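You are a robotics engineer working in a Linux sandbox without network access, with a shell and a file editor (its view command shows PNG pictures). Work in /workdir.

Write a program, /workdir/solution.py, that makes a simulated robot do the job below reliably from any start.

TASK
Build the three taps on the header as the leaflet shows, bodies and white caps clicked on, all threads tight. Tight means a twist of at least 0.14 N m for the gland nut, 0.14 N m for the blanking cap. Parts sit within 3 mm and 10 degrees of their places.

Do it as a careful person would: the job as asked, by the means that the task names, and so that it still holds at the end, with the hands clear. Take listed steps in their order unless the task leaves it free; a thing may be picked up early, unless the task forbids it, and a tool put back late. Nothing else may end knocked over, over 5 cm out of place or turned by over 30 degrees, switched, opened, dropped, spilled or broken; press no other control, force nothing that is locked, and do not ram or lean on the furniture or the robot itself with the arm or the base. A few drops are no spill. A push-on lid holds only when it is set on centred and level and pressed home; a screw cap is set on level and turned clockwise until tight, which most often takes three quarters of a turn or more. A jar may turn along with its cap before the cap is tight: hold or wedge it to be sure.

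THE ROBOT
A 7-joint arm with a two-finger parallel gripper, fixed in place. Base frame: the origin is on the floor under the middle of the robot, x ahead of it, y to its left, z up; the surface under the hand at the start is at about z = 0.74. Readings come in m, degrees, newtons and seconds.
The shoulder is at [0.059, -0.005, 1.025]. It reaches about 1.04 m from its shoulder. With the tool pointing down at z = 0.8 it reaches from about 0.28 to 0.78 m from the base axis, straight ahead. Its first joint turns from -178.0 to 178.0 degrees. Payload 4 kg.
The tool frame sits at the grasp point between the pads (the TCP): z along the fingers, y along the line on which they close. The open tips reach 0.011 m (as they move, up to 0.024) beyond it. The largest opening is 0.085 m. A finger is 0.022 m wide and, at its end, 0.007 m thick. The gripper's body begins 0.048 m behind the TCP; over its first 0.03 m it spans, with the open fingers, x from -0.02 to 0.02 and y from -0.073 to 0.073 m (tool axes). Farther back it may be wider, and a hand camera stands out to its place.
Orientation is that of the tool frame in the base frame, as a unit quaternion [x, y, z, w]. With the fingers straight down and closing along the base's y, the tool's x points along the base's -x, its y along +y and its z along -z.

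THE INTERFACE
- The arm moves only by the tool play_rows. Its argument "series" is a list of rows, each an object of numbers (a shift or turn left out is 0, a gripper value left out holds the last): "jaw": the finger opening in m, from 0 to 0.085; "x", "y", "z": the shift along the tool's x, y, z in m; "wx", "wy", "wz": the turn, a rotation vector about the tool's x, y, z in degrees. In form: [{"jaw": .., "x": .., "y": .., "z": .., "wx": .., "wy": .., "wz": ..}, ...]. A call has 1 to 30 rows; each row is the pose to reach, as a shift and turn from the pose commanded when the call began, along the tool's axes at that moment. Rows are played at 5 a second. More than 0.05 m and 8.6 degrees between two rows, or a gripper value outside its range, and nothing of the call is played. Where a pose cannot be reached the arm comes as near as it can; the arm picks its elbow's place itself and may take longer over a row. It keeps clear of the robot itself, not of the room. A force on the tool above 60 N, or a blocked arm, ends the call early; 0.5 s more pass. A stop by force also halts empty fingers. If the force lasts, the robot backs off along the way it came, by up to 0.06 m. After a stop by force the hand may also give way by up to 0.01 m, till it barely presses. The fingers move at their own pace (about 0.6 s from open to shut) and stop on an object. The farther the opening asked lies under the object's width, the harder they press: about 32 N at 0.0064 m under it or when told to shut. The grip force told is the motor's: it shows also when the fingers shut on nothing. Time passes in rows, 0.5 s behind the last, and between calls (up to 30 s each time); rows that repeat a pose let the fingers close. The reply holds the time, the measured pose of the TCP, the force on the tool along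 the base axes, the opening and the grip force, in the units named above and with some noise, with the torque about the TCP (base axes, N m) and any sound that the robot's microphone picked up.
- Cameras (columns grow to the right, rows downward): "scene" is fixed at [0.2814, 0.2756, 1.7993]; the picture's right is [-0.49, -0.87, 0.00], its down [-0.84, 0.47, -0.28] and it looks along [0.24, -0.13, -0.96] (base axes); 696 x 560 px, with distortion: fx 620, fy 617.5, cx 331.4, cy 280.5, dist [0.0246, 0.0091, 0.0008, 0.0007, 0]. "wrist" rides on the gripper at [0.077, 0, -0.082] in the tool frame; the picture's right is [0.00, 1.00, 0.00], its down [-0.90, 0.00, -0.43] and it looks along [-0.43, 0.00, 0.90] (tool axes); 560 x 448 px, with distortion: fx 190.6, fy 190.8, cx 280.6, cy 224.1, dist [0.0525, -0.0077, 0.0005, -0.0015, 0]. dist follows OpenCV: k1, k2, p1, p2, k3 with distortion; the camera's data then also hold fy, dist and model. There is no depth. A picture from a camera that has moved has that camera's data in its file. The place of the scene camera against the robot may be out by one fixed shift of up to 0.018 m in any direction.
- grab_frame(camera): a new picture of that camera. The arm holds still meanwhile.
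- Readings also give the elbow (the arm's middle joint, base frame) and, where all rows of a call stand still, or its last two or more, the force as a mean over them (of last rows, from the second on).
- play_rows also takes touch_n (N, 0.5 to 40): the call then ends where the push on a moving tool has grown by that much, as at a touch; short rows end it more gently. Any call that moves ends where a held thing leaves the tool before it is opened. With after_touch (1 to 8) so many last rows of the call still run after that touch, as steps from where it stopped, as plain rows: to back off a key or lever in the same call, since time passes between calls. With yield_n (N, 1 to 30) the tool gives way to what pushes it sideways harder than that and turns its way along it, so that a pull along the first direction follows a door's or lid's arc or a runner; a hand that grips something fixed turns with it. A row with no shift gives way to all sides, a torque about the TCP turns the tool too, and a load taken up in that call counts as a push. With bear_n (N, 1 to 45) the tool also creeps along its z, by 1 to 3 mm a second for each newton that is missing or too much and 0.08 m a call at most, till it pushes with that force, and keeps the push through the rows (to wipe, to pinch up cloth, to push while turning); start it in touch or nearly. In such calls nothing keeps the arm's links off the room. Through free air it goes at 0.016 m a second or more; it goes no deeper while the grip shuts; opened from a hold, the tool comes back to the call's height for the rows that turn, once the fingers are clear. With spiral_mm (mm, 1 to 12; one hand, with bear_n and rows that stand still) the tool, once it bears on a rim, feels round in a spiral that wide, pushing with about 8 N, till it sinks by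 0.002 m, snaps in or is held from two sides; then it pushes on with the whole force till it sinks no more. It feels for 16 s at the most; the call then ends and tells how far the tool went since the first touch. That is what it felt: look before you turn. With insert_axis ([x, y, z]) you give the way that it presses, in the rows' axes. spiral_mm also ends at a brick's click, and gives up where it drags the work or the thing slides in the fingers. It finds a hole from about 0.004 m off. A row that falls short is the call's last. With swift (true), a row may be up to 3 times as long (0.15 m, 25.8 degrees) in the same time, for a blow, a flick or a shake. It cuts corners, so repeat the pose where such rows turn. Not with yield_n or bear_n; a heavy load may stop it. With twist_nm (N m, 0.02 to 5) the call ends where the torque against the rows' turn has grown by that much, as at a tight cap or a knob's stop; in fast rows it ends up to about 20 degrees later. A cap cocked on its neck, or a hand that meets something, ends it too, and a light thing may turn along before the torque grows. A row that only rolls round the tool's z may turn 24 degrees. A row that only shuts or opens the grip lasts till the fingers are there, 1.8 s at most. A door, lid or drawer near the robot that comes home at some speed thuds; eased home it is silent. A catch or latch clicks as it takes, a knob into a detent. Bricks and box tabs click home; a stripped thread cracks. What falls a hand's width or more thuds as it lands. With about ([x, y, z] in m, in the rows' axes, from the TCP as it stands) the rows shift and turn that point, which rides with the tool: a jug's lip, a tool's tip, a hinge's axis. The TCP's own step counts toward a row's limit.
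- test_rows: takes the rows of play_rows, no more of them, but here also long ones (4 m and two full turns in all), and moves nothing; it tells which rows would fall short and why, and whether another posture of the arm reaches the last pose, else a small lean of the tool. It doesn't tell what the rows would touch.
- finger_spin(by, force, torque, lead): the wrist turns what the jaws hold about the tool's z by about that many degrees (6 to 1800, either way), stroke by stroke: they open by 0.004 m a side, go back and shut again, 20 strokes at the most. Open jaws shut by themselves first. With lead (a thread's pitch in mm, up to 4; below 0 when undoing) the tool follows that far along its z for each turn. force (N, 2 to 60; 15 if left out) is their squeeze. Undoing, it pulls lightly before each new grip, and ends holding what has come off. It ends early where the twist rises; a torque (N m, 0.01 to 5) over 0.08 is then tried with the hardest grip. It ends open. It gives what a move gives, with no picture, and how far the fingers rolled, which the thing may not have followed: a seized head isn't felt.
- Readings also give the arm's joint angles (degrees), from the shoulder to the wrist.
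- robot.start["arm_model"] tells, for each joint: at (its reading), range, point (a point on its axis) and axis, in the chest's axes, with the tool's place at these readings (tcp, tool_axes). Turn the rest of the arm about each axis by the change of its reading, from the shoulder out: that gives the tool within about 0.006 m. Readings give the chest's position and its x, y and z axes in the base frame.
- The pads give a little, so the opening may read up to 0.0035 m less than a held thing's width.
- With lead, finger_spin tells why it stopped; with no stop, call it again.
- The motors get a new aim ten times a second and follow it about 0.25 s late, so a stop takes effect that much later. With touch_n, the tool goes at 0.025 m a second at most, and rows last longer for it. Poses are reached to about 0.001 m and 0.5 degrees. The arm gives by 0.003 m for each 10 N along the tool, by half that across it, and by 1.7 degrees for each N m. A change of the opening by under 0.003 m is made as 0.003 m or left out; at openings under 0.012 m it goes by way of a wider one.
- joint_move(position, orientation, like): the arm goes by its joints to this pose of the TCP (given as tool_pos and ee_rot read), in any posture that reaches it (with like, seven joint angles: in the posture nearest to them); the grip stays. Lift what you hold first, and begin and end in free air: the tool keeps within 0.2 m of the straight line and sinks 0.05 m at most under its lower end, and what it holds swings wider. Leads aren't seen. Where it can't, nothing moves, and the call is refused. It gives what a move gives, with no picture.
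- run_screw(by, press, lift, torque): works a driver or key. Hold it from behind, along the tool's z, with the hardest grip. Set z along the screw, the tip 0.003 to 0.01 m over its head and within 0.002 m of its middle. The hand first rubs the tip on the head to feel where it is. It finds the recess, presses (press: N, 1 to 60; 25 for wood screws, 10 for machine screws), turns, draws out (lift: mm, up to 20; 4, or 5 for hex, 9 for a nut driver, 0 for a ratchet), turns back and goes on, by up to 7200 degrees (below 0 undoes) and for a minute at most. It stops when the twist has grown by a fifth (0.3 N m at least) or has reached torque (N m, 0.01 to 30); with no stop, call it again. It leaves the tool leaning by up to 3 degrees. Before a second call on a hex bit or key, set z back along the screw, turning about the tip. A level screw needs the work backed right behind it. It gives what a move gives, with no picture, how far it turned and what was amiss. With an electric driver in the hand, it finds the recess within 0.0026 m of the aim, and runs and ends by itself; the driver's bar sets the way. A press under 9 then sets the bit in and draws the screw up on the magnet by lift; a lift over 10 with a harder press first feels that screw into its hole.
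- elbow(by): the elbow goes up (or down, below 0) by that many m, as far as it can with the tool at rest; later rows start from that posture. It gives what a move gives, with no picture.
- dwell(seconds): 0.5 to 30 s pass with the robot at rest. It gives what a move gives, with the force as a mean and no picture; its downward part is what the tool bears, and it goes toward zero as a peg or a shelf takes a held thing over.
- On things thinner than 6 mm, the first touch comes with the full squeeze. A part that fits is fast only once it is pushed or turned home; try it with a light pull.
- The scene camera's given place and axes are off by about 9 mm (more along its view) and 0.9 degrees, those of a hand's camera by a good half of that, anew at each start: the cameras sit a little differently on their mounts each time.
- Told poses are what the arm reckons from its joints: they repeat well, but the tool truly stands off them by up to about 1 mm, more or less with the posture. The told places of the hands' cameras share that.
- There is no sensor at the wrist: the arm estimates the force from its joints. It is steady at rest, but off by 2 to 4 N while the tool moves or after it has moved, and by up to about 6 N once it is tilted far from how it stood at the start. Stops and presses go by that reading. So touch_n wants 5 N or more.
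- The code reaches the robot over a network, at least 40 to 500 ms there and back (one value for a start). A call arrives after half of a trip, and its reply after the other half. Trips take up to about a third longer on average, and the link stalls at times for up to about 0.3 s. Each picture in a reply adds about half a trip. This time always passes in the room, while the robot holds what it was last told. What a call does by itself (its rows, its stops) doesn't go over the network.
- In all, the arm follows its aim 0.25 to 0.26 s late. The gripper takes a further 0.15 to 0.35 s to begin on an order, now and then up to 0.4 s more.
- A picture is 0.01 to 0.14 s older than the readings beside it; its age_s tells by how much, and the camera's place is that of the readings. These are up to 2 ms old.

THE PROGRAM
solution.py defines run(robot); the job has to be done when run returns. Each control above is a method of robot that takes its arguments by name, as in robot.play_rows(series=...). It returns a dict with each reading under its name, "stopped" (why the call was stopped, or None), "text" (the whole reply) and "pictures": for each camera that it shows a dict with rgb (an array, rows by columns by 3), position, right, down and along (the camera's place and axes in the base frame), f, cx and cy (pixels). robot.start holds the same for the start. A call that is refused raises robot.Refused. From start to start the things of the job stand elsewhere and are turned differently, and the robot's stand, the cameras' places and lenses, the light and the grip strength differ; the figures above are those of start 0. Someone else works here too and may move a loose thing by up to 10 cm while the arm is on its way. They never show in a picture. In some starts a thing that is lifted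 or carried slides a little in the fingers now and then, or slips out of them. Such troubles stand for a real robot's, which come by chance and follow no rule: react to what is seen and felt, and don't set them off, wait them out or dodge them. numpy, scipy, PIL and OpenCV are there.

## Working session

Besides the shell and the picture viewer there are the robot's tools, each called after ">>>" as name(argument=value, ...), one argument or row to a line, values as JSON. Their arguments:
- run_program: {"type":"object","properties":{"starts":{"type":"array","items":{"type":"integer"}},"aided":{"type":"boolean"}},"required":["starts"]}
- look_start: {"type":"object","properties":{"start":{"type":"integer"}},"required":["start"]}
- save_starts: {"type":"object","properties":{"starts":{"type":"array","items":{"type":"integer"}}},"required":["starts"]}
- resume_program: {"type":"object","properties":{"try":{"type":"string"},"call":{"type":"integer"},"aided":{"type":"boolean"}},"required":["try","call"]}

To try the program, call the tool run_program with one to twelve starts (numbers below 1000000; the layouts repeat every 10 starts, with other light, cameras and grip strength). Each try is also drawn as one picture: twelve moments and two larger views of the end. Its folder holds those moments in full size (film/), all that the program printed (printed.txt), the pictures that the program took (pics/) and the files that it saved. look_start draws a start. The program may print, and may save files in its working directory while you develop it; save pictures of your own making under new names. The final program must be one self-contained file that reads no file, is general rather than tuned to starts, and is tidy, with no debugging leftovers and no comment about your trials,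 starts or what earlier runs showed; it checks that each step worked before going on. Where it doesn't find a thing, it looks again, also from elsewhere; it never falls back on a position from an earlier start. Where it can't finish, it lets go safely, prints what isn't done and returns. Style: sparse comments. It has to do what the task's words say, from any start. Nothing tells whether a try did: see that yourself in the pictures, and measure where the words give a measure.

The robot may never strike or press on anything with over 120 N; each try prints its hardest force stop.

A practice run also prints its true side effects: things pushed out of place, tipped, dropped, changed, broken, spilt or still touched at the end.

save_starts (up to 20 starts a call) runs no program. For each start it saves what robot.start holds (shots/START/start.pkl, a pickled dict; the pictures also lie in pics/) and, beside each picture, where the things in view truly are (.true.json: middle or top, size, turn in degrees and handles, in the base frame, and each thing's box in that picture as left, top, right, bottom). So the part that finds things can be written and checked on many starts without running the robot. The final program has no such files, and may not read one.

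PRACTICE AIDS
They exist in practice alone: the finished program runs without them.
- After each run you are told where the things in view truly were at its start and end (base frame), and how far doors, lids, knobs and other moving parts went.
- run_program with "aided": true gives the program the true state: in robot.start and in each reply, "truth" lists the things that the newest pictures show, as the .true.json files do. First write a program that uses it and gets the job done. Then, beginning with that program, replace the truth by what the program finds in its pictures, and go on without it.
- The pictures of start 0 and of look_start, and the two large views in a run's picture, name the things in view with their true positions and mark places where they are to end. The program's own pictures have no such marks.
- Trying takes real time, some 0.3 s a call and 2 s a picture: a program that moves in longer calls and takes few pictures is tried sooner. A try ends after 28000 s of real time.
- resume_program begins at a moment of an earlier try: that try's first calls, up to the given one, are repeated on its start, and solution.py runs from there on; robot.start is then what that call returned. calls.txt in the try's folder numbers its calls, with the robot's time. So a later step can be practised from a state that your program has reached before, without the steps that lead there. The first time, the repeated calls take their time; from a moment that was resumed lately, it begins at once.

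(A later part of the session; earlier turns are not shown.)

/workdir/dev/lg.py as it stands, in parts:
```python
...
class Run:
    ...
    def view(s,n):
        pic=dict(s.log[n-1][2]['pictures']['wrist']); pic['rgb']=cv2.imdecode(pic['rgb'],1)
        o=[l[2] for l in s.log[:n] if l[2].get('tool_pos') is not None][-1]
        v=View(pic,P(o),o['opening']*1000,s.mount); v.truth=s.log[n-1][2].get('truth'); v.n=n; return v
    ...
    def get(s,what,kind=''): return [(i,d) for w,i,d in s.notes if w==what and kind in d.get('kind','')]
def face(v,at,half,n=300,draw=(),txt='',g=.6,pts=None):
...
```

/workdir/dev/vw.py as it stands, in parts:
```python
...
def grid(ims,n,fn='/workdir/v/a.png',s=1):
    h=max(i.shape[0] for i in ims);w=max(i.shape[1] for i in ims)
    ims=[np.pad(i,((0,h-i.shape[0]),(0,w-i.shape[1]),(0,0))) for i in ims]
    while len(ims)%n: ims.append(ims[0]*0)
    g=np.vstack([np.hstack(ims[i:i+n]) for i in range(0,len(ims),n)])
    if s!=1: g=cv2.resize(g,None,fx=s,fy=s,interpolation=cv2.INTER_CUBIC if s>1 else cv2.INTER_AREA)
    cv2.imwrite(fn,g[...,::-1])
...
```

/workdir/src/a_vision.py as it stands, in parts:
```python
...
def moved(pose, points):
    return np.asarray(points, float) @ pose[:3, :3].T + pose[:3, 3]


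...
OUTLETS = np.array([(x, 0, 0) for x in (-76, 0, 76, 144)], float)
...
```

>>> run_program(
  starts=[30,31,32,33,34,35,36,37,38,39],
  aided=true,
)

```text
start 30: the program ran to its end; ended at 1178 s after 572 calls; force stops 0; side effects: none; picture: runs/015_start30/film.png
truly, at the start (base frame, m): tap header middle [0.529, 0.141, 0.775], turned -11.0 degrees; outlet seal middle [0.525, 0.482, 0.748], turned -90.0 degrees; tap spindle middle [0.52, -0.08, 0.772], turned -90.0 degrees; red wing handle middle [0.787, -0.116, 0.751], turned 153.0 degrees; outlet seal middle [0.525, 0.402, 0.748], turned -90.0 degrees; tap spindle middle [0.52, -0.16, 0.772], turned -90.0 degrees; blue wing handle middle [0.646, -0.201, 0.751], turned 22.0 degrees; outlet seal middle [0.525, 0.322, 0.748], turned -90.0 degrees; tap spindle middle [0.52, -0.24, 0.772], turned -90.0 degrees; orange wing handle middle [0.706, -0.082, 0.751], turned 165.0 degrees; tap body middle [0.746, 0.341, 0.769], turned 66.0 degrees; gland nut middle [0.796, 0.008, 0.748], turned -120.0 degrees; handle cap middle [0.65, -0.135, 0.751], turned -168.0 degrees; tap body middle [0.592, 0.551, 0.769], turned 89.0 degrees; gland nut middle [0.794, -0.186, 0.752], turned 148.0 degrees; handle cap middle [0.718, -0.036, 0.747], turned 170.0 degrees
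truly, at the end (base frame, m): tap header middle [0.529, 0.141, 0.775], turned -11.0 degrees; red wing handle middle [0.426, 0.177, 0.856], turned 169.0 degrees; blue wing handle middle [0.501, 0.162, 0.856], turned -12.0 degrees; outlet seal middle [0.575, 0.147, 0.79], turned -174.0 degrees; orange wing handle middle [0.575, 0.147, 0.856], turned 168.0 degrees; tap body middle [0.422, 0.157, 0.819], turned -11.0 degrees; gland nut middle [0.5, 0.162, 0.841], turned -102.0 degrees; handle cap middle [0.426, 0.177, 0.871], turned -132.0 degrees; tap body middle [0.496, 0.142, 0.819], turned -12.0 degrees; gland nut middle [0.426, 0.177, 0.841], turned 136.0 degrees; handle cap middle [0.575, 0.147, 0.871], turned -113.0 degrees; tap body middle [0.571, 0.127, 0.819], turned -11.0 degrees; gland nut middle [0.575, 0.147, 0.841], turned -49.0 degrees; handle cap middle [0.501, 0.162, 0.871], turned 45.0 degrees; blanking cap middle [0.642, 0.134, 0.805], turned 2.0 degrees; tap header leaflet middle [0.941, 0.168, 0.873], turned -89.0 degrees

start 31: the program ran to its end; ended at 498 s after 348 calls; force stops 0; side effects: none; picture: runs/015_start31/film.png
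truly, at the start (base frame, m): tap header middle [0.575, 0.17, 0.775], turned -90.0 degrees; outlet seal middle [0.525, 0.532, 0.748], turned -90.0 degrees; tap spindle middle [0.52, -0.03, 0.772], turned -90.0 degrees; red wing handle middle [0.701, 0.056, 0.747], turned 64.0 degrees; outlet seal middle [0.525, 0.452, 0.748], turned -90.0 degrees; tap spindle middle [0.52, -0.11, 0.772], turned -90.0 degrees; blue wing handle middle [0.757, -0.122, 0.751], turned 173.0 degrees; outlet seal middle [0.525, 0.372, 0.748], turned -90.0 degrees; tap spindle middle [0.52, -0.19, 0.772], turned -90.0 degrees; orange wing handle middle [0.639, -0.106, 0.751], turned 142.0 degrees; tap body middle [0.557, 0.603, 0.769], turned -129.0 degrees; gland nut middle [0.617, -0.2, 0.752], turned 177.0 degrees; handle cap middle [0.769, 0.015, 0.747], turned 23.0 degrees; tap body middle [0.722, 0.564, 0.769], turned -7.0 degrees; gland nut middle [0.694, -0.181, 0.752], turned -142.0 degrees; handle cap middle [0.77, -0.074, 0.751], turned 62.0 degrees
truly, at the end (base frame, m): tap header middle [0.575, 0.17, 0.775], turned -90.0 degrees; outlet seal middle [0.59, 0.278, 0.79], turned -140.0 degrees; tap spindle middle [0.52, -0.03, 0.772], turned -90.0 degrees; red wing handle middle [0.701, 0.056, 0.747], turned 64.0 degrees; outlet seal middle [0.59, 0.202, 0.79], turned -151.0 degrees; tap spindle middle [0.52, -0.11, 0.772], turned -90.0 degrees; blue wing handle middle [0.757, -0.122, 0.751], turned 173.0 degrees; outlet seal middle [0.597, 0.127, 0.806], turned -95.0 degrees; tap spindle middle [0.52, -0.19, 0.772], turned -90.0 degrees; orange wing handle middle [0.639, -0.106, 0.751], turned 142.0 degrees; tap body middle [0.557, 0.603, 0.769], turned -129.0 degrees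; gland nut middle [0.617, -0.2, 0.752], turned 177.0 degrees; handle cap middle [0.769, 0.015, 0.747], turned 23.0 degrees; tap body middle [0.722, 0.564, 0.769], turned -7.0 degrees; gland nut middle [0.694, -0.181, 0.752], turned -142.0 degrees; handle cap middle [0.77, -0.074, 0.751], turned 62.0 degrees

start 32: the program ran to its end; ended at 1088 s after 561 calls; force stops 0; side effects: none; picture: runs/015_start32/film.png
truly, at the start (base frame, m): tap header middle [0.575, -0.03, 0.775], turned -90.0 degrees; outlet seal middle [0.517, 0.331, 0.748], turned -89.0 degrees; tap spindle middle [0.52, -0.23, 0.772], turned -90.0 degrees; red wing handle middle [0.776, -0.135, 0.747], turned -153.0 degrees; outlet seal middle [0.519, 0.251, 0.748], turned -89.0 degrees; tap spindle middle [0.52, -0.31, 0.772], turned -90.0 degrees; blue wing handle middle [0.721, -0.271, 0.751], turned 19.0 degrees; outlet seal middle [0.521, 0.171, 0.748], turned -89.0 degrees; tap spindle middle [0.52, -0.39, 0.772], turned -90.0 degrees; orange wing handle middle [0.791, -0.223, 0.751], turned 12.0 degrees; tap body middle [0.684, 0.37, 0.769], turned 42.0 degrees; gland nut middle [0.699, -0.383, 0.752], turned 76.0 degrees; handle cap middle [0.785, -0.291, 0.751], turned -139.0 degrees; tap body middle [0.604, 0.261, 0.769], turned 21.0 degrees; gland nut middle [0.65, -0.317, 0.752], turned -173.0 degrees; handle cap middle [0.695, -0.141, 0.747], turned 158.0 degrees
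truly, at the end (base frame, m): tap header middle [0.575, -0.03, 0.775], turned -90.0 degrees; red wing handle middle [0.59, 0.078, 0.856], turned 89.0 degrees; blue wing handle middle [0.59, 0.002, 0.856], turned -90.0 degrees; outlet seal middle [0.59, -0.074, 0.79], turned -107.0 degrees; orange wing handle middle [0.59, -0.074, 0.856], turned -90.0 degrees; tap body middle [0.569, 0.078, 0.819], turned -90.0 degrees; gland nut middle [0.59, -0.074, 0.841], turned 46.0 degrees; handle cap middle [0.59, 0.078, 0.871], turned 159.0 degrees; tap body middle [0.569, 0.002, 0.819], turned -90.0 degrees; gland nut middle [0.59, 0.078, 0.841], turned -158.0 degrees; handle cap middle [0.695, -0.141, 0.747], turned 158.0 degrees; tap body middle [0.569, -0.074, 0.819], turned -90.0 degrees; gland nut middle [0.59, 0.002, 0.841], turned 114.0 degrees; handle cap middle [0.59, 0.002, 0.871], turned -172.0 degrees; blanking cap middle [0.557, 0.398, 0.755], turned -167.0 degrees; black draining tray middle [0.65, -0.355, 0.748], turned -90.0 degrees

start 33: the program ran to its end; ended at 657 s after 375 calls; force stops 0; side effects: none; picture: runs/015_start33/film.png
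truly, at the start (base frame, m): tap header middle [0.636, -0.09, 0.775], turned -20.0 degrees; outlet seal middle [0.524, 0.238, 0.748], turned -91.0 degrees; tap spindle middle [0.52, -0.33, 0.772], turned -90.0 degrees; red wing handle middle [0.69, -0.237, 0.747], turned 98.0 degrees; outlet seal middle [0.522, 0.158, 0.748], turned -91.0 degrees; tap spindle middle [0.52, -0.41, 0.772], turned -90.0 degrees; blue wing handle middle [0.74, -0.442, 0.751], turned 27.0 degrees; outlet seal middle [0.52, 0.078, 0.748], turned -91.0 degrees; tap spindle middle [0.52, -0.49, 0.772], turned -90.0 degrees; orange wing handle middle [0.636, -0.48, 0.751], turned 123.0 degrees; tap body middle [0.713, 0.268, 0.769], turned -148.0 degrees; gland nut middle [0.747, -0.317, 0.752], turned -95.0 degrees; handle cap middle [0.75, -0.253, 0.747], turned -102.0 degrees; tap body middle [0.625, 0.16, 0.769], turned -11.0 degrees; gland nut middle [0.58, -0.41, 0.752], turned -90.0 degrees; handle cap middle [0.58, -0.348, 0.751], turned -110.0 degrees
truly, at the end (base frame, m):

start 34: the program ran to its end; ended at 1081 s after 544 calls; force stops 0; side effects: none; picture: runs/015_start34/film.png
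truly, at the start (base frame, m): tap header middle [0.575, -0.03, 0.775], turned -90.0 degrees; outlet seal middle [0.525, 0.332, 0.748], turned -90.0 degrees; tap spindle middle [0.52, -0.23, 0.772], turned -90.0 degrees; red wing handle middle [0.679, -0.398, 0.751], turned -106.0 degrees; outlet seal middle [0.525, 0.252, 0.748], turned -90.0 degrees; tap spindle middle [0.52, -0.31, 0.772], turned -90.0 degrees; blue wing handle middle [0.58, -0.324, 0.751], turned -86.0 degrees; outlet seal middle [0.525, 0.172, 0.748], turned -90.0 degrees; tap spindle middle [0.52, -0.39, 0.772], turned -90.0 degrees; orange wing handle middle [0.609, -0.401, 0.751], turned 115.0 degrees; tap body middle [0.703, 0.342, 0.769], turned -59.0 degrees; gland nut middle [0.734, -0.147, 0.748], turned 83.0 degrees; handle cap middle [0.659, -0.244, 0.751], turned -78.0 degrees; tap body middle [0.601, 0.246, 0.769], turned -75.0 degrees; gland nut middle [0.727, -0.086, 0.748], turned 134.0 degrees; handle cap middle [0.754, -0.403, 0.751], turned -78.0 degrees
truly, at the end (base frame, m): tap header middle [0.575, -0.03, 0.775], turned -90.0 degrees; outlet seal middle [0.59, 0.002, 0.79], turned -113.0 degrees; red wing handle middle [0.59, 0.078, 0.856], turned -90.0 degrees; outlet seal middle [0.59, 0.078, 0.79], turned -144.0 degrees; blue wing handle middle [0.59, 0.002, 0.856], turned -90.0 degrees; outlet seal middle [0.59, -0.074, 0.79], turned -108.0 degrees; orange wing handle middle [0.59, -0.074, 0.856], turned 90.0 degrees; tap body middle [0.569, 0.078, 0.819], turned -90.0 degrees; gland nut middle [0.59, 0.002, 0.841], turned 83.0 degrees; handle cap middle [0.59, -0.074, 0.872], turned -63.0 degrees; tap body middle [0.569, 0.002, 0.819], turned -90.0 degrees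; gland nut middle [0.59, -0.074, 0.841], turned 134.0 degrees; handle cap middle [0.59, 0.002, 0.871], turned -123.0 degrees; tap body middle [0.569, -0.074, 0.819], turned -91.0 degrees; gland nut middle [0.59, 0.078, 0.841], turned 173.0 degrees; handle cap middle [0.59, 0.078, 0.871], turned -11.0 degrees

start 35: the program ran to its end; ended at 1235 s after 632 calls; force stops 0; side effects: none; picture: runs/015_start35/film.png
truly, at the start (base frame, m): tap header middle [0.573, -0.132, 0.775], turned -90.0 degrees; outlet seal middle [0.521, 0.251, 0.748], turned -91.0 degrees; tap spindle middle [0.52, -0.33, 0.772], turned -90.0 degrees; red wing handle middle [0.764, -0.484, 0.751], turned 162.0 degrees; outlet seal middle [0.52, 0.171, 0.748], turned -91.0 degrees; tap spindle middle [0.52, -0.41, 0.772], turned -90.0 degrees; blue wing handle middle [0.703, -0.252, 0.747], turned 153.0 degrees; outlet seal middle [0.519, 0.091, 0.748], turned -91.0 degrees; tap spindle middle [0.52, -0.49, 0.772], turned -90.0 degrees; orange wing handle middle [0.638, -0.404, 0.751], turned 82.0 degrees; tap body middle [0.722, 0.129, 0.769], turned 16.0 degrees; gland nut middle [0.767, -0.39, 0.752], turned -173.0 degrees; handle cap middle [0.704, -0.184, 0.747], turned -103.0 degrees; tap body middle [0.596, 0.157, 0.769], turned -127.0 degrees; gland nut middle [0.67, -0.334, 0.752], turned -1.0 degrees; handle cap middle [0.74, -0.435, 0.751], turned -123.0 degrees
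truly, at the end (base frame, m): tap header middle [0.573, -0.132, 0.775], turned -90.0 degrees; outlet seal middle [0.588, -0.1, 0.79], turned -109.0 degrees; red wing handle middle [0.588, -0.024, 0.856], turned 90.0 degrees; outlet seal middle [0.588, -0.176, 0.79], turned -106.0 degrees; blue wing handle middle [0.588, -0.1, 0.856], turned 90.0 degrees; orange wing handle middle [0.589, -0.176, 0.856], turned 90.0 degrees; tap body middle [0.567, -0.024, 0.819], turned -90.0 degrees; gland nut middle [0.588, -0.024, 0.841], turned 127.0 degrees; handle cap middle [0.704, -0.184, 0.747], turned -103.0 degrees; tap body middle [0.567, -0.176, 0.819], turned -91.0 degrees; gland nut middle [0.588, -0.1, 0.841], turned 13.0 degrees; handle cap middle [0.588, -0.024, 0.871], turned 154.0 degrees; tap body middle [0.567, -0.1, 0.819], turned -90.0 degrees; gland nut middle [0.588, -0.176, 0.841], turned -76.0 degrees; handle cap middle [0.588, -0.1, 0.871], turned 119.0 degrees; blanking cap middle [0.746, 0.258, 0.755], turned 124.0 degrees

start 36: the program ran to its end; ended at 1184 s after 588 calls; force stops 0; side effects: none; picture: runs/015_start36/film.png
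truly, at the start (base frame, m): tap header middle [0.659, 0.003, 0.775], turned -5.0 degrees; outlet seal middle [0.495, 0.335, 0.748], turned -87.0 degrees; tap spindle middle [0.52, -0.23, 0.772], turned -90.0 degrees; red wing handle middle [0.751, -0.115, 0.747], turned 115.0 degrees; outlet seal middle [0.5, 0.256, 0.748], turned -87.0 degrees; tap spindle middle [0.52, -0.31, 0.772], turned -90.0 degrees; blue wing handle middle [0.734, -0.339, 0.751], turned 121.0 degrees; outlet seal middle [0.505, 0.176, 0.748], turned -87.0 degrees; tap spindle middle [0.52, -0.39, 0.772], turned -90.0 degrees; orange wing handle middle [0.64, -0.23, 0.751], turned -90.0 degrees; tap body middle [0.632, 0.365, 0.769], turned 75.0 degrees; gland nut middle [0.58, -0.23, 0.752], turned -90.0 degrees; handle cap middle [0.7, -0.143, 0.747], turned -148.0 degrees; tap body middle [0.605, 0.225, 0.77], turned 164.0 degrees; gland nut middle [0.636, -0.391, 0.752], turned -122.0 degrees; handle cap middle [0.586, -0.32, 0.751], turned 131.0 degrees
truly, at the end (base frame, m): tap header middle [0.659, 0.003, 0.775], turned -5.0 degrees; outlet seal middle [0.703, 0.014, 0.79], turned -123.0 degrees; red wing handle middle [0.552, 0.027, 0.856], turned 174.0 degrees; outlet seal middle [0.552, 0.027, 0.79], turned -13.0 degrees; blue wing handle middle [0.628, 0.021, 0.856], turned 175.0 degrees; outlet seal middle [0.628, 0.021, 0.79], turned 178.0 degrees; orange wing handle middle [0.704, 0.014, 0.856], turned -5.0 degrees; tap body middle [0.626, 0.0, 0.819], turned -4.0 degrees; gland nut middle [0.704, 0.014, 0.841], turned -19.0 degrees; handle cap middle [0.7, -0.143, 0.747], turned -148.0 degrees; tap body middle [0.702, -0.007, 0.819], turned -4.0 degrees; gland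 nut middle [0.628, 0.021, 0.841], turned -82.0 degrees; handle cap middle [0.628, 0.021, 0.871], turned 171.0 degrees; tap body middle [0.55, 0.006, 0.819], turned -6.0 degrees; gland nut middle [0.552, 0.027, 0.841], turned 18.0 degrees; handle cap middle [0.552, 0.027, 0.871], turned 168.0 degrees

start 37: the program ran to its end; ended at 847 s after 438 calls; force stops 0; side effects: none; picture: runs/015_start37/film.png
truly, at the start (base frame, m): tap header middle [0.628, 0.024, 0.775], turned -3.0 degrees; outlet seal middle [0.517, 0.375, 0.748], turned -88.0 degrees; tap spindle middle [0.52, -0.18, 0.772], turned -90.0 degrees; red wing handle middle [0.684, -0.33, 0.751], turned -90.0 degrees; outlet seal middle [0.52, 0.295, 0.748], turned -88.0 degrees; tap spindle middle [0.52, -0.26, 0.772], turned -90.0 degrees; blue wing handle middle [0.739, -0.262, 0.751], turned 110.0 degrees; outlet seal middle [0.523, 0.215, 0.748], turned -88.0 degrees; tap spindle middle [0.52, -0.34, 0.772], turned -90.0 degrees; orange wing handle middle [0.715, -0.194, 0.751], turned 14.0 degrees; tap body middle [0.607, 0.443, 0.769], turned -100.0 degrees; gland nut middle [0.635, -0.341, 0.752], turned 71.0 degrees; handle cap middle [0.794, -0.336, 0.751], turned -26.0 degrees; tap body middle [0.72, 0.369, 0.769], turned 94.0 degrees; gland nut middle [0.58, -0.26, 0.752], turned -90.0 degrees; handle cap middle [0.606, -0.207, 0.751], turned -2.0 degrees
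truly, at the end (base frame, m): tap header middle [0.628, 0.024, 0.775], turned -3.0 degrees; outlet seal middle [0.597, 0.041, 0.79], turned -126.0 degrees; tap spindle middle [0.597, 0.04, 0.843], turned -93.0 degrees; red wing handle middle [0.521, 0.045, 0.856], turned -4.0 degrees; outlet seal middle [0.521, 0.045, 0.79], turned -26.0 degrees; tap spindle middle [0.673, 0.036, 0.843], turned -93.0 degrees; blue wing handle middle [0.597, 0.04, 0.856], turned 176.0 degrees; outlet seal middle [0.673, 0.036, 0.79], turned -164.0 degrees; tap spindle middle [0.521, 0.044, 0.843], turned -93.0 degrees; orange wing handle middle [0.673, 0.036, 0.856], turned -2.0 degrees; tap body middle [0.596, 0.02, 0.819], turned -2.0 degrees; gland nut middle [0.597, 0.041, 0.841], turned 114.0 degrees; handle cap middle [0.623, 0.324, 0.752], turned -36.0 degrees; tap body middle [0.52, 0.024, 0.819], turned -3.0 degrees; gland nut middle [0.521, 0.045, 0.841], turned -63.0 degrees; handle cap middle [0.606, -0.207, 0.751], turned -2.0 degrees

start 38: the program ran to its end; ended at 1047 s after 572 calls; force stops 0; side effects: none; picture: runs/015_start38/film.png
truly, at the start (base frame, m): tap header middle [0.575, 0.12, 0.775], turned -90.0 degrees; outlet seal middle [0.515, 0.488, 0.748], turned -87.0 degrees; tap spindle middle [0.52, -0.08, 0.772], turned -90.0 degrees; red wing handle middle [0.725, -0.134, 0.751], turned -82.0 degrees; outlet seal middle [0.518, 0.408, 0.748], turned -87.0 degrees; tap spindle middle [0.52, -0.16, 0.772], turned -90.0 degrees; blue wing handle middle [0.685, 0.051, 0.747], turned -74.0 degrees; outlet seal middle [0.522, 0.329, 0.748], turned -87.0 degrees; tap spindle middle [0.52, -0.24, 0.772], turned -90.0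 degrees; orange wing handle middle [0.788, -0.102, 0.751], turned 73.0 degrees; tap body middle [0.601, 0.51, 0.77], turned 58.0 degrees; gland nut middle [0.605, -0.137, 0.752], turned 63.0 degrees; handle cap middle [0.728, 0.041, 0.747], turned -48.0 degrees; tap body middle [0.745, 0.498, 0.769], turned 62.0 degrees; gland nut middle [0.683, -0.211, 0.752], turned -179.0 degrees; handle cap middle [0.791, 0.047, 0.747], turned 25.0 degrees
truly, at the end (base frame, m): tap header middle [0.575, 0.12, 0.775], turned -90.0 degrees; outlet seal middle [0.59, 0.152, 0.79], turned -142.0 degrees; red wing handle middle [0.59, 0.228, 0.856], turned -90.0 degrees; outlet seal middle [0.59, 0.228, 0.79], turned -145.0 degrees; blue wing handle middle [0.59, 0.152, 0.856], turned -90.0 degrees; outlet seal middle [0.59, 0.076, 0.79], turned -110.0 degrees; orange wing handle middle [0.59, 0.076, 0.856], turned 90.0 degrees; tap body middle [0.569, 0.152, 0.819], turned -89.0 degrees; gland nut middle [0.59, 0.076, 0.841], turned 93.0 degrees; handle cap middle [0.728, 0.041, 0.747], turned -48.0 degrees; tap body middle [0.569, 0.228, 0.819], turned -91.0 degrees; gland nut middle [0.59, 0.152, 0.841], turned -149.0 degrees; handle cap middle [0.59, 0.228, 0.871], turned -81.0 degrees; tap body middle [0.569, 0.077, 0.819], turned -91.0 degrees; gland nut middle [0.59, 0.228, 0.841], turned -30.0 degrees; handle cap middle [0.429, 0.217, 0.747], turned -122.0 degrees

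start 39: the program ran to its end; ended at 1287 s after 641 calls; force stops 0; side effects: none; picture: runs/015_start39/film.png
truly, at the start (base frame, m): tap header middle [0.575, -0.03, 0.775], turned -90.0 degrees; outlet seal middle [0.521, 0.34, 0.748], turned -92.0 degrees; tap spindle middle [0.52, -0.23, 0.772], turned -90.0 degrees; red wing handle middle [0.79, -0.272, 0.751], turned 140.0 degrees; outlet seal middle [0.519, 0.26, 0.748], turned -92.0 degrees; tap spindle middle [0.52, -0.31, 0.772], turned -90.0 degrees; blue wing handle middle [0.711, -0.32, 0.751], turned 176.0 degrees; outlet seal middle [0.516, 0.18, 0.748], turned -92.0 degrees; tap spindle middle [0.52, -0.39, 0.772], turned -90.0 degrees; orange wing handle middle [0.574, -0.311, 0.751], turned 37.0 degrees; tap body middle [0.654, 0.378, 0.769], turned 6.0 degrees; gland nut middle [0.698, -0.129, 0.748], turned 6.0 degrees; handle cap middle [0.751, -0.124, 0.747], turned -176.0 degrees; tap body middle [0.751, 0.217, 0.769], turned 130.0 degrees; gland nut middle [0.786, -0.363, 0.752], turned -166.0 degrees; handle cap middle [0.785, -0.12, 0.747], turned -176.0 degrees
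truly, at the end (base frame, m): tap header middle [0.575, -0.03, 0.775], turned -90.0 degrees; red wing handle middle [0.59, 0.078, 0.856], turned 91.0 degrees; outlet seal middle [0.59, 0.079, 0.79], turned -120.0 degrees; blue wing handle middle [0.59, 0.002, 0.856], turned 90.0 degrees; outlet seal middle [0.59, -0.074, 0.79], turned -123.0 degrees; orange wing handle middle [0.59, -0.074, 0.856], turned 90.0 degrees; tap body middle [0.569, 0.078, 0.819], turned -90.0 degrees; gland nut middle [0.59, -0.074, 0.841], turned 6.0 degrees; handle cap middle [0.751, -0.124, 0.747], turned -176.0 degrees; tap body middle [0.569, 0.002, 0.819], turned -90.0 degrees; gland nut middle [0.59, 0.078, 0.841], turned 134.0 degrees; handle cap middle [0.785, -0.12, 0.747], turned -176.0 degrees; tap body middle [0.569, -0.074, 0.819], turned -90.0 degrees; gland nut middle [0.59, 0.002, 0.841], turned 19.0 degrees; handle cap middle [0.752, -0.081, 0.747], turned -160.0 degrees; blanking cap middle [0.744, 0.308, 0.755], turned -133.0 degrees
```

```bash
cd /workdir; dev/sm 015 150 | grep -v -E '^  File|calibrated|Traceback'; grep -v '^$' runs/015_start30/printed.txt | cut -c1-200 | sed -n '/white cap on the RINSE/,$p'
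```

```text
#### /workdir/runs/015_start30
  step =========== white cap on the RINSE outlet t=952 #471
white cap on the RINSE outlet: it has slid in the fingers
  set down t=987 #487 p=[407.6  19.1 770.6] psi=0 F=[-0.7 -0.1 -0.1] Mz=0.12 op=16.8 gf=22.8  room=80.00
LAST   step =========== blanking cap on the spare outlet t=1032 #516
#### /workdir/runs/015_start31
  step =========== seal on the RINSE outlet t=124 #70
seal on the RINSE outlet: it does not go home
seal on the RINSE outlet: it does not go home
seal on the RINSE outlet: it does not go home
seal on the RINSE outlet: it does not go home
seal on the RINSE outlet: it does not go home
seal on the RINSE outlet: it does not go home
seal on the RINSE outlet: it does not go home
seal on the RINSE outlet: it does not go home
Stopped: gave up
LAST 
#### /workdir/runs/015_start32
  step =========== white cap on the RINSE outlet t=996 #494
    raise RuntimeError(f'no {kind.name} is to be seen')
RuntimeError: no white cap is to be seen
LAST 
#### /workdir/runs/015_start33
  step =========== seal on the COLD outlet t=118 #57
seal on the COLD outlet: it does not go home
seal on the COLD outlet: it does not go on
  set down t=288 #161 p=[415.1 -39.5 766.6] psi=-5 F=[ 0.7 -0.8  1.8] Mz=0.0 op=9.2 gf=26.7  room=80.00
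seal on the COLD outlet: it does not go on
  set down t=352 #200 p=[415.7 -38.8 767.4] psi=0 F=[-0.6 -0.4  2.3] Mz=-0.07 op=9.6 gf=26.9  room=80.00
seal on the COLD outlet: it does not go on
  set down t=416 #239 p=[416.2 -39.6 766.9] psi=-0 F=[-0.1 -0.8  0.9] Mz=-0.14 op=8.8 gf=29.3  room=80.00
seal on the COLD outlet: it does not go on
  set down t=522 #293 p=[413.6 -40.4 767.4] psi=-10 F=[-0.7 -0.2  0.4] Mz=0.06 op=9.2 gf=28.0  room=80.00
seal on the COLD outlet: it does not go on
  set down t=586 #332 p=[415.1 -39.9 767.2] psi=-5 F=[-0.4 -1.1  0.7] Mz=-0.01 op=10.0 gf=33.1  room=80.00
seal on the COLD outlet: it does not go on
  set down t=650 #371 p=[415.5 -40.  767. ] psi=0 F=[ 0.1 -0.7  0.7] Mz=-0.04 op=9.2 gf=31.6  room=80.00
Stopped: gave up
LAST 
#### /workdir/runs/015_start34
LAST   step =========== blanking cap on the spare outlet t=927 #479
#### /workdir/runs/015_start35
  step =========== spindle on the HOT outlet t=303 #165
spindle on the HOT outlet: the spindle is no longer there
spindle on the HOT outlet: the spindle is no longer there
spindle on the HOT outlet: the spindle is no longer there
spindle on the HOT outlet: the spindle is no longer there
spindle on the HOT outlet: the spindle is no longer there
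  step =========== spindle on the COLD outlet t=392 #223
spindle on the COLD outlet: the spindle is no longer there
spindle on the COLD outlet: the spindle is no longer there
spindle on the COLD outlet: the spindle is no longer there
spindle on the COLD outlet: the spindle is no longer there
  step =========== spindle on the RINSE outlet t=477 #279
spindle on the RINSE outlet: the fingers missed the spindle
  step =========== white cap on the HOT outlet t=1009 #494
white cap on the HOT outlet: the white cap is no longer there
  step =========== white cap on the RINSE outlet t=1134 #566
    raise RuntimeError(f'no {kind.name} is to be seen')
RuntimeError: no white cap is to be seen
LAST 
#### /workdir/runs/015_start36
  step =========== red handle on the HOT outlet t=842 #389
red handle on the HOT outlet: the red handle is no longer there
  step =========== white cap on the RINSE outlet t=1081 #521
    raise RuntimeError(f'no {kind.name} is to be seen')
RuntimeError: no white cap is to be seen
LAST 
#### /workdir/runs/015_start37
  step =========== white cap on the HOT outlet t=814 #418
white cap on the HOT outlet: it has slid in the fingers
Stopped: the arm fell short of its aim
    # 437 ['heard: thud']
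LAST 
#### /workdir/runs/015_start38
  step =========== spindle on the COLD outlet t=304 #186
spindle on the COLD outlet: the fingers missed the spindle
  step =========== gland nut on the RINSE outlet t=605 #317
gland nut on the RINSE outlet: it does not get tight
  step =========== white cap on the HOT outlet t=874 #451
white cap on the HOT outlet: it has slid in the fingers
  set down t=903 #467 p=[430.5 217.8 771.1] psi=25 F=[-0.1  1.9  2.8] Mz=0.16 op=16.6 gf=25.6  room=80.00
  step =========== white cap on the COLD outlet t=962 #506
    raise RuntimeError(f'no {kind.name} is to be seen')
RuntimeError: no white cap is to be seen
LAST 
#### /workdir/runs/015_start39
  step =========== spindle on the RINSE outlet t=386 #203
spindle on the RINSE outlet: the fingers missed the spindle
spindle on the RINSE outlet: the fingers missed the spindle
spindle on the RINSE outlet: the fingers missed the spindle
spindle on the RINSE outlet: the fingers missed the spindle
  step =========== white cap on the HOT outlet t=1042 #487
white cap on the HOT outlet: the white cap is no longer there
white cap on the HOT outlet: the white cap is no longer there
white cap on the HOT outlet: the white cap is no longer there
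white cap on the HOT outlet: the white cap is no longer there
white cap on the HOT outlet: the white cap is no longer there
white cap on the HOT outlet: the white cap is no longer there
    raise RuntimeError(f'no {kind.name} is to be seen')
RuntimeError: no white cap is to be seen
LAST 
  step =========== white cap on the RINSE outlet t=952 #471
  sight #473 0.71[718.3 -35.8 739.5] 0.70[718.3 -35.9 740.9] 0.00[726.6  -1.4 742.3]
  plan cost 6.8 psi -90 lean -0 w 17 crowd 5.0
  pick #477 0.47 [718.4 -35.8 739.7  -0.   -0.    0. ] TRUE[718. -36. 747.] y170.0 t0
  gripped t=971 #480 p=[718.4 -29.9 767. ] psi=-90 F=[-0.7 -0.1 -1.6] Mz=0.13 op=16.8 gf=22.2 
  hover #483 psi -11 dH [ 0.  0. -0.] 0.53 dG [ -0.2   0.  -10.1   0.1   2.8  -0. ] [0.22, 0.2, 0.35, 0.37] mid [575.6 148.4 883.1] TRUE[575. 148. 894.] y-112.0 t0
white cap on the RINSE outlet: it has slid in the fingers
  trouble t=977 #483 p=[569.6 149.7 913.5] psi=-11 F=[-1.3  0.4 -0.6] Mz=0.02 op=16.8 gf=23.4 
  set down t=987 #487 p=[407.6  19.1 770.6] psi=0 F=[-0.7 -0.1 -0.1] Mz=0.12 op=16.8 gf=22.8  room=80.00
  sight #491 0.32[415.4  19.6 738.3] 0.32[415.4  19.6 739.5] 0.12[407.  -11.9 741.3]
  plan cost 0.0 psi 0 lean -0 w 17 crowd 0.0
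  pick #495 0.54 [415.4  19.4 739.3  -0.   -0.   -0. ] TRUE[415.  19. 747.] y-103.0 t0
  gripped t=1004 #498 p=[415.4  19.3 766.4] psi=0 F=[-1.5 -0.3  0.5] Mz=0.03 op=16.4 gf=25.3 
  hover #501 psi -11 dH [-0.  -0.2  0. ] 0.54 dG [-0.8 -0.1  0.1  0.   0.1 -0. ] [0.24, 0.25, 0.12, 0.13] mid [574.8 148.2 893.5] TRUE[575. 148. 894.] y-114.0 t0
  touch t=1014 #503 p=[576.3 147.9 891.3] psi=-11 F=[-0.6  0.   0.9] Mz=0.29 op=16.4 gf=26.0  short=-0.58 off [0.3 0. ]
  inspect #507 0.54 gap 2.6 turn 0.0 TRUE[575. 147. 872.] y-113.0 t0
    # 509 ['heard: snap']
  click t=1025 #509 p=[575.5 148.2 901.8] psi=-11 F=[-1.8 -0.9  3. ] Mz=-0.04 op=0.0 gf=23.3 heard: snap short=1.08
  inspect #512 0.48 gap 1.4 turn -0.0 TRUE[575. 147. 871.] y-113.0 t0
  header #516 [500.7 162.7 809.7   0.   -0.  -11.4] d [ 0.1 -0.1 -0.1] 0.57
  step =========== blanking cap on the spare outlet t=1032 #516
  sight #518 0.83[694.2 411.4 744.8] 0.83[694.2 411.4 744.5] 0.01[678.  390.5 741.4]
  plan cost 1.5 psi 30 lean 10 w 35.5 crowd 0.0
  pick #522 0.65 [694.4 411.4 744.2  -0.   -0.    0. ] 
  gripped t=1048 #525 p=[692.6 409.9 778.3] psi=30 F=[-1.9 -0.3  0.1] Mz=0.03 op=35.2 gf=32.1 
  hover #528 psi -11 dH [-0.8 -0.6  0.4] 0.40 dG [-0.6 -0.   0.  -0.  -0.1 -0. ] [0.59, 0.6, 0.32, 0.49] mid [640.3 134.1 836.7] 
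  touch t=1059 #530 p=[640.  134.5 834. ] psi=-11 F=[-1.7 -0.1  0.4] Mz=0.16 op=35.2 gf=32.2  short=-2.33 off [-0.4 -0.1]
  inspect #534 0.58 gap 6.6 turn -0.0 
  stroke t=1074 #538 p=[641.7 134.1 835.9] psi=-52 F=[-0.6 -1.1  0. ] Mz=0.27 op=35.6 gf=27.2  stiff=False
  stroke t=1081 #540 p=[642.  134.  835.2] psi=-51 F=[-1.6  1.1 -0.8] Mz=0.05 op=36.0 gf=27.6  stiff=False
  stroke t=1089 #542 p=[641.6 134.3 834.7] psi=-52 F=[-0.5  0.3 -0.9] Mz=0.07 op=35.6 gf=32.2  stiff=False
  stroke t=1097 #544 p=[641.5 134.4 834.4] psi=-52 F=[-2.  -0.9 -0.4] Mz=0.12 op=36.0 gf=32.4  stiff=False
  stroke t=1104 #546 p=[641.7 134.2 834.2] psi=-52 F=[-0.8  0.4 -0.8] Mz=0.1 op=35.2 gf=32.6  stiff=False
  stroke t=1111 #548 p=[641.6 134.5 833.5] psi=-51 F=[-0.5  0.  -0.3] Mz=0.04 op=36.0 gf=28.3  stiff=False
  stroke t=1118 #550 p=[641.9 134.1 833.6] psi=-52 F=[-1.8 -1.  -0.2] Mz=0.03 op=36.0 gf=32.4  stiff=False
  stroke t=1125 #552 p=[641.7 134.4 832.6] psi=-52 F=[ 0.3  0.5 -0.4] Mz=0.15 op=36.0 gf=32.1  stiff=False
  stroke t=1132 #554 p=[642.1 133.8 832.7] psi=-52 F=[-1.8  1.2  0.2] Mz=0.05 op=35.6 gf=32.0  stiff=False
  stroke t=1139 #556 p=[641.7 134.3 831.9] psi=-52 F=[-1.  -1.2 -0.7] Mz=0.09 op=35.6 gf=27.4  stiff=False
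  stroke t=1146 #558 p=[641.9 134.1 832.1] psi=-51 F=[-1.1  0.4  0.5] Mz=0.12 op=36.0 gf=27.2  stiff=False
  stroke t=1153 #560 p=[641.5 134.5 830.8] psi=-52 F=[-0.8 -1.1 -0.4] Mz=0.02 op=35.6 gf=32.0  stiff=False
  stroke t=1159 #562 p=[642.  133.9 831.4] psi=-52 F=[-1.7  0.6 -0.8] Mz=0.13 op=36.0 gf=32.7  stiff=False
  stroke t=1165 #564 p=[641.3 134.1 830.3] psi=-14 F=[-1.4  1.2  1.1] Mz=-0.31 op=35.6 gf=32.1  stiff=True
  tighten t=1167 #565 p=[641.3 134.1 830.3] psi=-15 F=[-1.1  0.9  0.8] Mz=0.23 op=35.6 gf=32.5 
  tighten t=1168 #566 p=[641.  134.2 830.2] psi=-18 F=[-0.6  0.1  1. ] Mz=0.55 op=36.0 gf=32.7 
  slack t=1170 #567 p=[641.1 134.2 830.3] psi=-19 F=[-0.7  0.2  0.8] Mz=0.0 op=44.4 gf=0.0 
  inspect #571 0.63 gap -0.3 turn 0.0 
```

```bash
cd /workdir && cat > dev/st <<'E'
#!/bin/sh
# st run start 'step text' [lines]
grep -v '^$' /workdir/runs/$1_start$2/printed.txt | sed -n "/step =.*$3/,\$p" | head -${4:-20} | cut -c1-${5:-190}
E
chmod +x dev/st; dev/st 015 31 'seal on the RINSE' 14;  dev/st 015 33 'seal on the HOT' 62 | grep -v -E 'plan|sight'; cd dev; cat > a.py <<'E'
from lg import *
ims=[]
for s,k in ((31,2),(33,1)):
    r=Run(15,s)
    L=[(i,d) for w in('hover','inspect') for i,d in r.get(w,'seal') if d['done']==k]; L.sort(key=lambda a:a[0])
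    for i,d in (L[:4]+L[-1:] if s==31 else L[:4]+L[7:13]):
        v=r.view(i); ims.append(face(v,moved(d['header'],OUTLETS[k]),40,340))
grid(ims,5)
E
python a.py
```

```text
  step =========== seal on the RINSE outlet t=124 #70
  sight #72 0.84[525.  372.2 743.7] 0.84[525.  372.2 743.4]
  plan cost 0.0 psi -70 lean -0 w 11 crowd 0.8
  pick #76 0.72 [525.  372.3 744.3   0.    0.   -0. ] TRUE[525. 372. 748.] y-90.0 t0
  gripped t=136 #79 p=[513.3 368.4 772.2] psi=-70 F=[-1.1 -0.4  1.5] Mz=0.18 op=9.0 gf=27.6 
  hover #82 psi -85 dH [ 0.4  0.2 -0.2] 0.57 dG [-0.2  0.2  0.1  0.  -0.   0. ] [0.61, 0.64, 0.39, 0.4] mid [590.1 126.2 829.6] TRUE[590. 126. 830.] y-103.0 t1
  touch t=145 #84 p=[577.8 125.5 836.1] psi=-85 F=[-1.1  0.   1.4] Mz=0.14 op=9.0 gf=27.7  short=1.90 off [0.3 0.5]
  inspect #88 0.31 gap 14.4 turn 0.0 TRUE[592. 127. 808.] y-100.0 t24
  click t=152 #90 p=[589.5 125.6 835.3] psi=-90 F=[-1.1  1.  -2.1] Mz=0.04 op=29.1 gf=0.2  short=17.74
  inspect #93 0.32 gap 14.7 turn 0.0 TRUE[592. 127. 808.] y-99.0 t24
  click t=158 #95 p=[590.  126.5 835.7] psi=-90 F=[ 0.5 -0.2 -1. ] Mz=0.08 op=29.1 gf=0.3  short=18.14
  inspect #98 0.32 gap 14.8 turn -0.0 TRUE[592. 127. 808.] y-99.0 t24
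  click t=164 #100 p=[588.9 126.  832.4] psi=-90 F=[-2.  -0.3 -2.7] Mz=-0.01 op=29.4 gf=0.8  short=14.84
  inspect #103 0.31 gap 14.4 turn 0.0 TRUE[593. 127. 808.] y-97.0 t29
  step =========== seal on the HOT outlet t=62 #34
  pick #40 0.71 [520.5  77.1 743.4   0.    0.   -0. ] TRUE[520.  78. 748.] y-91.0 t0
  gripped t=97 #43 p=[508.3  73.2 771. ] psi=-70 F=[-0.2  0.1  1.1] Mz=-0.04 op=8.8 gf=30.3 
  hover #46 psi -15 dH [ 0.2 -0.3 -0. ] 0.69 dG [-1.2  0.4  0.1  0.  -0.1  0. ] [0.59, 0.44, 0.39, 0.37] mid [538.4 -39.4 828.9] TRUE[539. -39. 831.] y-34.0 t1
  touch t=106 #48 p=[537.6 -52.4 835.2] psi=-15 F=[-0.7  0.4  0.1] Mz=-0.03 op=8.8 gf=30.2  short=2.00 off [0.3 0.1]
  inspect #52 0.51 gap 18.3 turn -0.0 TRUE[540. -38. 808.] y-30.0 t17
  click t=115 #54 p=[540.  -40.8 834.5] psi=-20 F=[-2.1 -1.5 -0.4] Mz=-0.05 op=29.2 gf=0.1  short=17.85
  inspect #57 0.49 gap 0.2 turn -0.0 TRUE[540. -39. 790.] y-23.0 t0
  step =========== seal on the COLD outlet t=118 #57
  pick #63 0.63 [522.4 157.1 743.5   0.   -0.   -0. ] TRUE[522. 158. 748.] y-91.0 t0
  gripped t=133 #66 p=[521.9 144.8 771.3] psi=0 F=[-0.1  0.2  0.5] Mz=-0.08 op=8.8 gf=29.8 
  hover #69 psi -20 dH [ 0.2 -0.3 -0.1] 0.62 dG [-0.9  0.3  0.1  0.  -0.1  0. ] [0.55, 0.37, 0.36, 0.35] mid [610.7 -64.8 828.5] TRUE[611. -64. 830.] y-110.0 t2
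  touch t=142 #71 p=[607.3 -78.2 835.2] psi=-20 F=[-0.4 -0.7  1. ] Mz=0.0 op=8.8 gf=23.9  short=1.94 off [-0.1 -0.3]
  inspect #75 0.31 gap 19.4 turn 0.0 TRUE[612. -63. 809.] y-106.0 t26
  click t=151 #77 p=[610.7 -65.3 829. ] psi=-20 F=[0.  0.7 1.6] Mz=-0.11 op=29.6 gf=0.5  short=12.35
  inspect #80 0.26 gap 14.1 turn 0.0 TRUE[612. -62. 808.] y-107.0 t30
  click t=158 #82 p=[611.5 -65.  827.4] psi=-20 F=[-1.6 -0.7  1.7] Mz=-0.13 op=29.2 gf=0.3  short=10.75
  inspect #85 0.24 gap 14.3 turn 0.0 TRUE[613. -62. 808.] y-108.0 t33
  click t=166 #87 p=[611.1 -65.7 827. ] psi=-20 F=[-0.4 -1.  -1.3] Mz=-0.12 op=29.2 gf=0.0  short=10.35
  inspect #90 0.18 gap 14.2 turn -0.0 TRUE[613. -59. 807.] y-112.0 t48
  click t=174 #92 p=[611.8 -64.4 822.4] psi=-20 F=[-0.8  1.5 -0.3] Mz=-0.28 op=29.6 gf=0.9  short=5.75
  inspect #95 0.15 gap 14.1 turn -0.0 TRUE[613. -58. 806.] y-114.0 t52
  click t=183 #97 p=[612.2 -63.6 820.3] psi=-20 F=[1.9 1.3 1.2] Mz=-0.01 op=29.6 gf=2.2  short=3.65
  inspect #101 0.14 gap 14.7 turn -0.0 TRUE[614. -57. 806.] y-118.0 t57
  click t=192 #103 p=[611.2 -64.7 823. ] psi=-20 F=[ 0.8 -0.1  0.1] Mz=-0.19 op=29.6 gf=0.4  short=6.35
seal on the COLD outlet: it does not go home
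  trouble t=194 #104 p=[610.3 -66.5 852.6] psi=-20 F=[ 0.2 -0.3 -1.8] Mz=-0.33 op=29.2 gf=0.0 
  inspect #108 0.11 gap 14.2 turn 0.0 TRUE[614. -57. 806.] y-118.0 t58
  click t=204 #110 p=[611.6 -65.1 822.8] psi=-20 F=[0.1 0.3 1.7] Mz=0.04 op=29.6 gf=0.3  short=6.15
  inspect #113 0.11 gap 14.4 turn 0.0 TRUE[614. -57. 806.] y-117.0 t58
  click t=212 #115 p=[612.3 -63.8 819.7] psi=-20 F=[2.3 0.8 0. ] Mz=-0.12 op=30.0 gf=1.7  short=3.05
  inspect #119 0.11 gap 14.1 turn 0.0 TRUE[614. -57. 806.] y-121.0 t58
  click t=222 #121 p=[612.2 -64.7 821. ] psi=-20 F=[-0.7  2.5  0.4] Mz=-0.26 op=29.6 gf=1.2  short=4.35
  inspect #124 0.08 gap 14.1 turn 0.0 TRUE[614. -57. 805.] y-125.0 t59
  pick #130 0.62 [524.3 237.1 743.2  -0.    0.   -0. ] TRUE[524. 238. 748.] y-91.0 t0
  gripped t=240 #133 p=[526.1 224.8 770.7] psi=10 F=[ 0.1  0.4 -0.3] Mz=-0.08 op=10.0 gf=31.8 
  hover #136 psi -25 dH [ 0.1 -0.4  0. ] 0.60 dG [-0.8  0.4  0.1  0.  -0.1  0. ] [0.42, 0.4, 0.29, 0.29] mid [609.9 -65.5 829.9] TRUE[611. -65. 832.] y-113.0 t1 TRUE[614. -57. 805.] y-125.0 
  touch t=250 #138 p=[605.9 -77.  843.8] psi=-25 F=[-1.6  1.1  0.9] Mz=-0.18 op=8.8 gf=26.4  short=10.58 off [-0.3  0.5]
  touch t=255 #141 p=[607.5 -77.8 844.8] psi=-25 F=[-1.5  0.6  0.5] Mz=-0.2 op=8.8 gf=27.0  short=11.58 off [0.5 0.1]
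  touch t=259 #144 p=[606.2 -77.2 843.9] psi=-25 F=[ 0.2 -0.4  0.6] Mz=-0.22 op=8.8 gf=26.4  short=10.68 off [0.7 0. ]
  touch t=264 #147 p=[606.6 -76.6 844.1] psi=-25 F=[0.1 0.5 0.6] Mz=-0.08 op=8.8 gf=26.5  short=10.88 off [0.  0.2]
  touch t=268 #150 p=[605.3 -77.5 844.1] psi=-25 F=[0.3 0.3 1.3] Mz=0.05 op=8.8 gf=26.6  short=10.88 off [-0.6  0.8]
  touch t=272 #153 p=[607.4 -78.6 845.6] psi=-25 F=[-0.6 -0.6  0.3] Mz=-0.13 op=8.8 gf=26.7  short=12.38 off [-0.3 -0.4]
  touch t=277 #156 p=[605.5 -76.2 844.4] psi=-25 F=[ 1.8 -0.7  1.2] Mz=-0.28 op=8.8 gf=26.9  short=11.18 off [0.7 0.7]
seal on the COLD outlet: it does not go on
  trouble t=278 #157 p=[604.7 -76.9 846.3] psi=-25 F=[ 0.1  0.2 -0.2] Mz=-0.17 op=8.8 gf=26.5 
  set down t=288 #161 p=[415.1 -39.5 766.6] psi=-5 F=[ 0.7 -0.8  1.8] Mz=0.0 op=9.2 gf=26.7  room=80.00
  pick #169 0.65 [416.  -27.  738.8  -0.    0.    0. ] TRUE[416. -26. 744.] y-97.0 t0
  gripped t=306 #172 p=[416.  -39.2 767.4] psi=-0 F=[ 0.3 -0.2 -0.7] Mz=-0.09 op=9.6 gf=27.5 
  hover #175 psi -20 dH [-0.   0.3  0.1] 0.59 dG [-0.7  0.2  0.1  0.  -0.1  0. ] [0.45, 0.42, 0.3, 0.29] mid [610.3 -64.6 829.7] TRUE[611. -64. 831.] y-116.0 t1 TRUE[614. -57. 805.] y-137.0 
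  touch t=315 #177 p=[607.5 -77.5 843.7] psi=-20 F=[-0.4  0.1 -0.5] Mz=-0.17 op=9.6 gf=28.0  short=10.43 off [0.3 0.3]
  touch t=319 #180 p=[608.1 -77.4 843.1] psi=-20 F=[-0.5 -0.3  1.6] Mz=-0.17 op=9.6 gf=27.7  short=9.83 off [0.1 0.6]
  touch t=323 #183 p=[607.4 -77.  843.3] psi=-20 F=[ 0.1 -1.5  1.6] Mz=-0.13 op=9.6 gf=27.6  short=10.03 off [0.9 0.5]
  touch t=327 #186 p=[607.5 -77.3 843.5] psi=-20 F=[-0.2  0.1  0.9] Mz=-0.14 op=9.6 gf=27.3  short=10.23 off [ 0.  -0.3]
```

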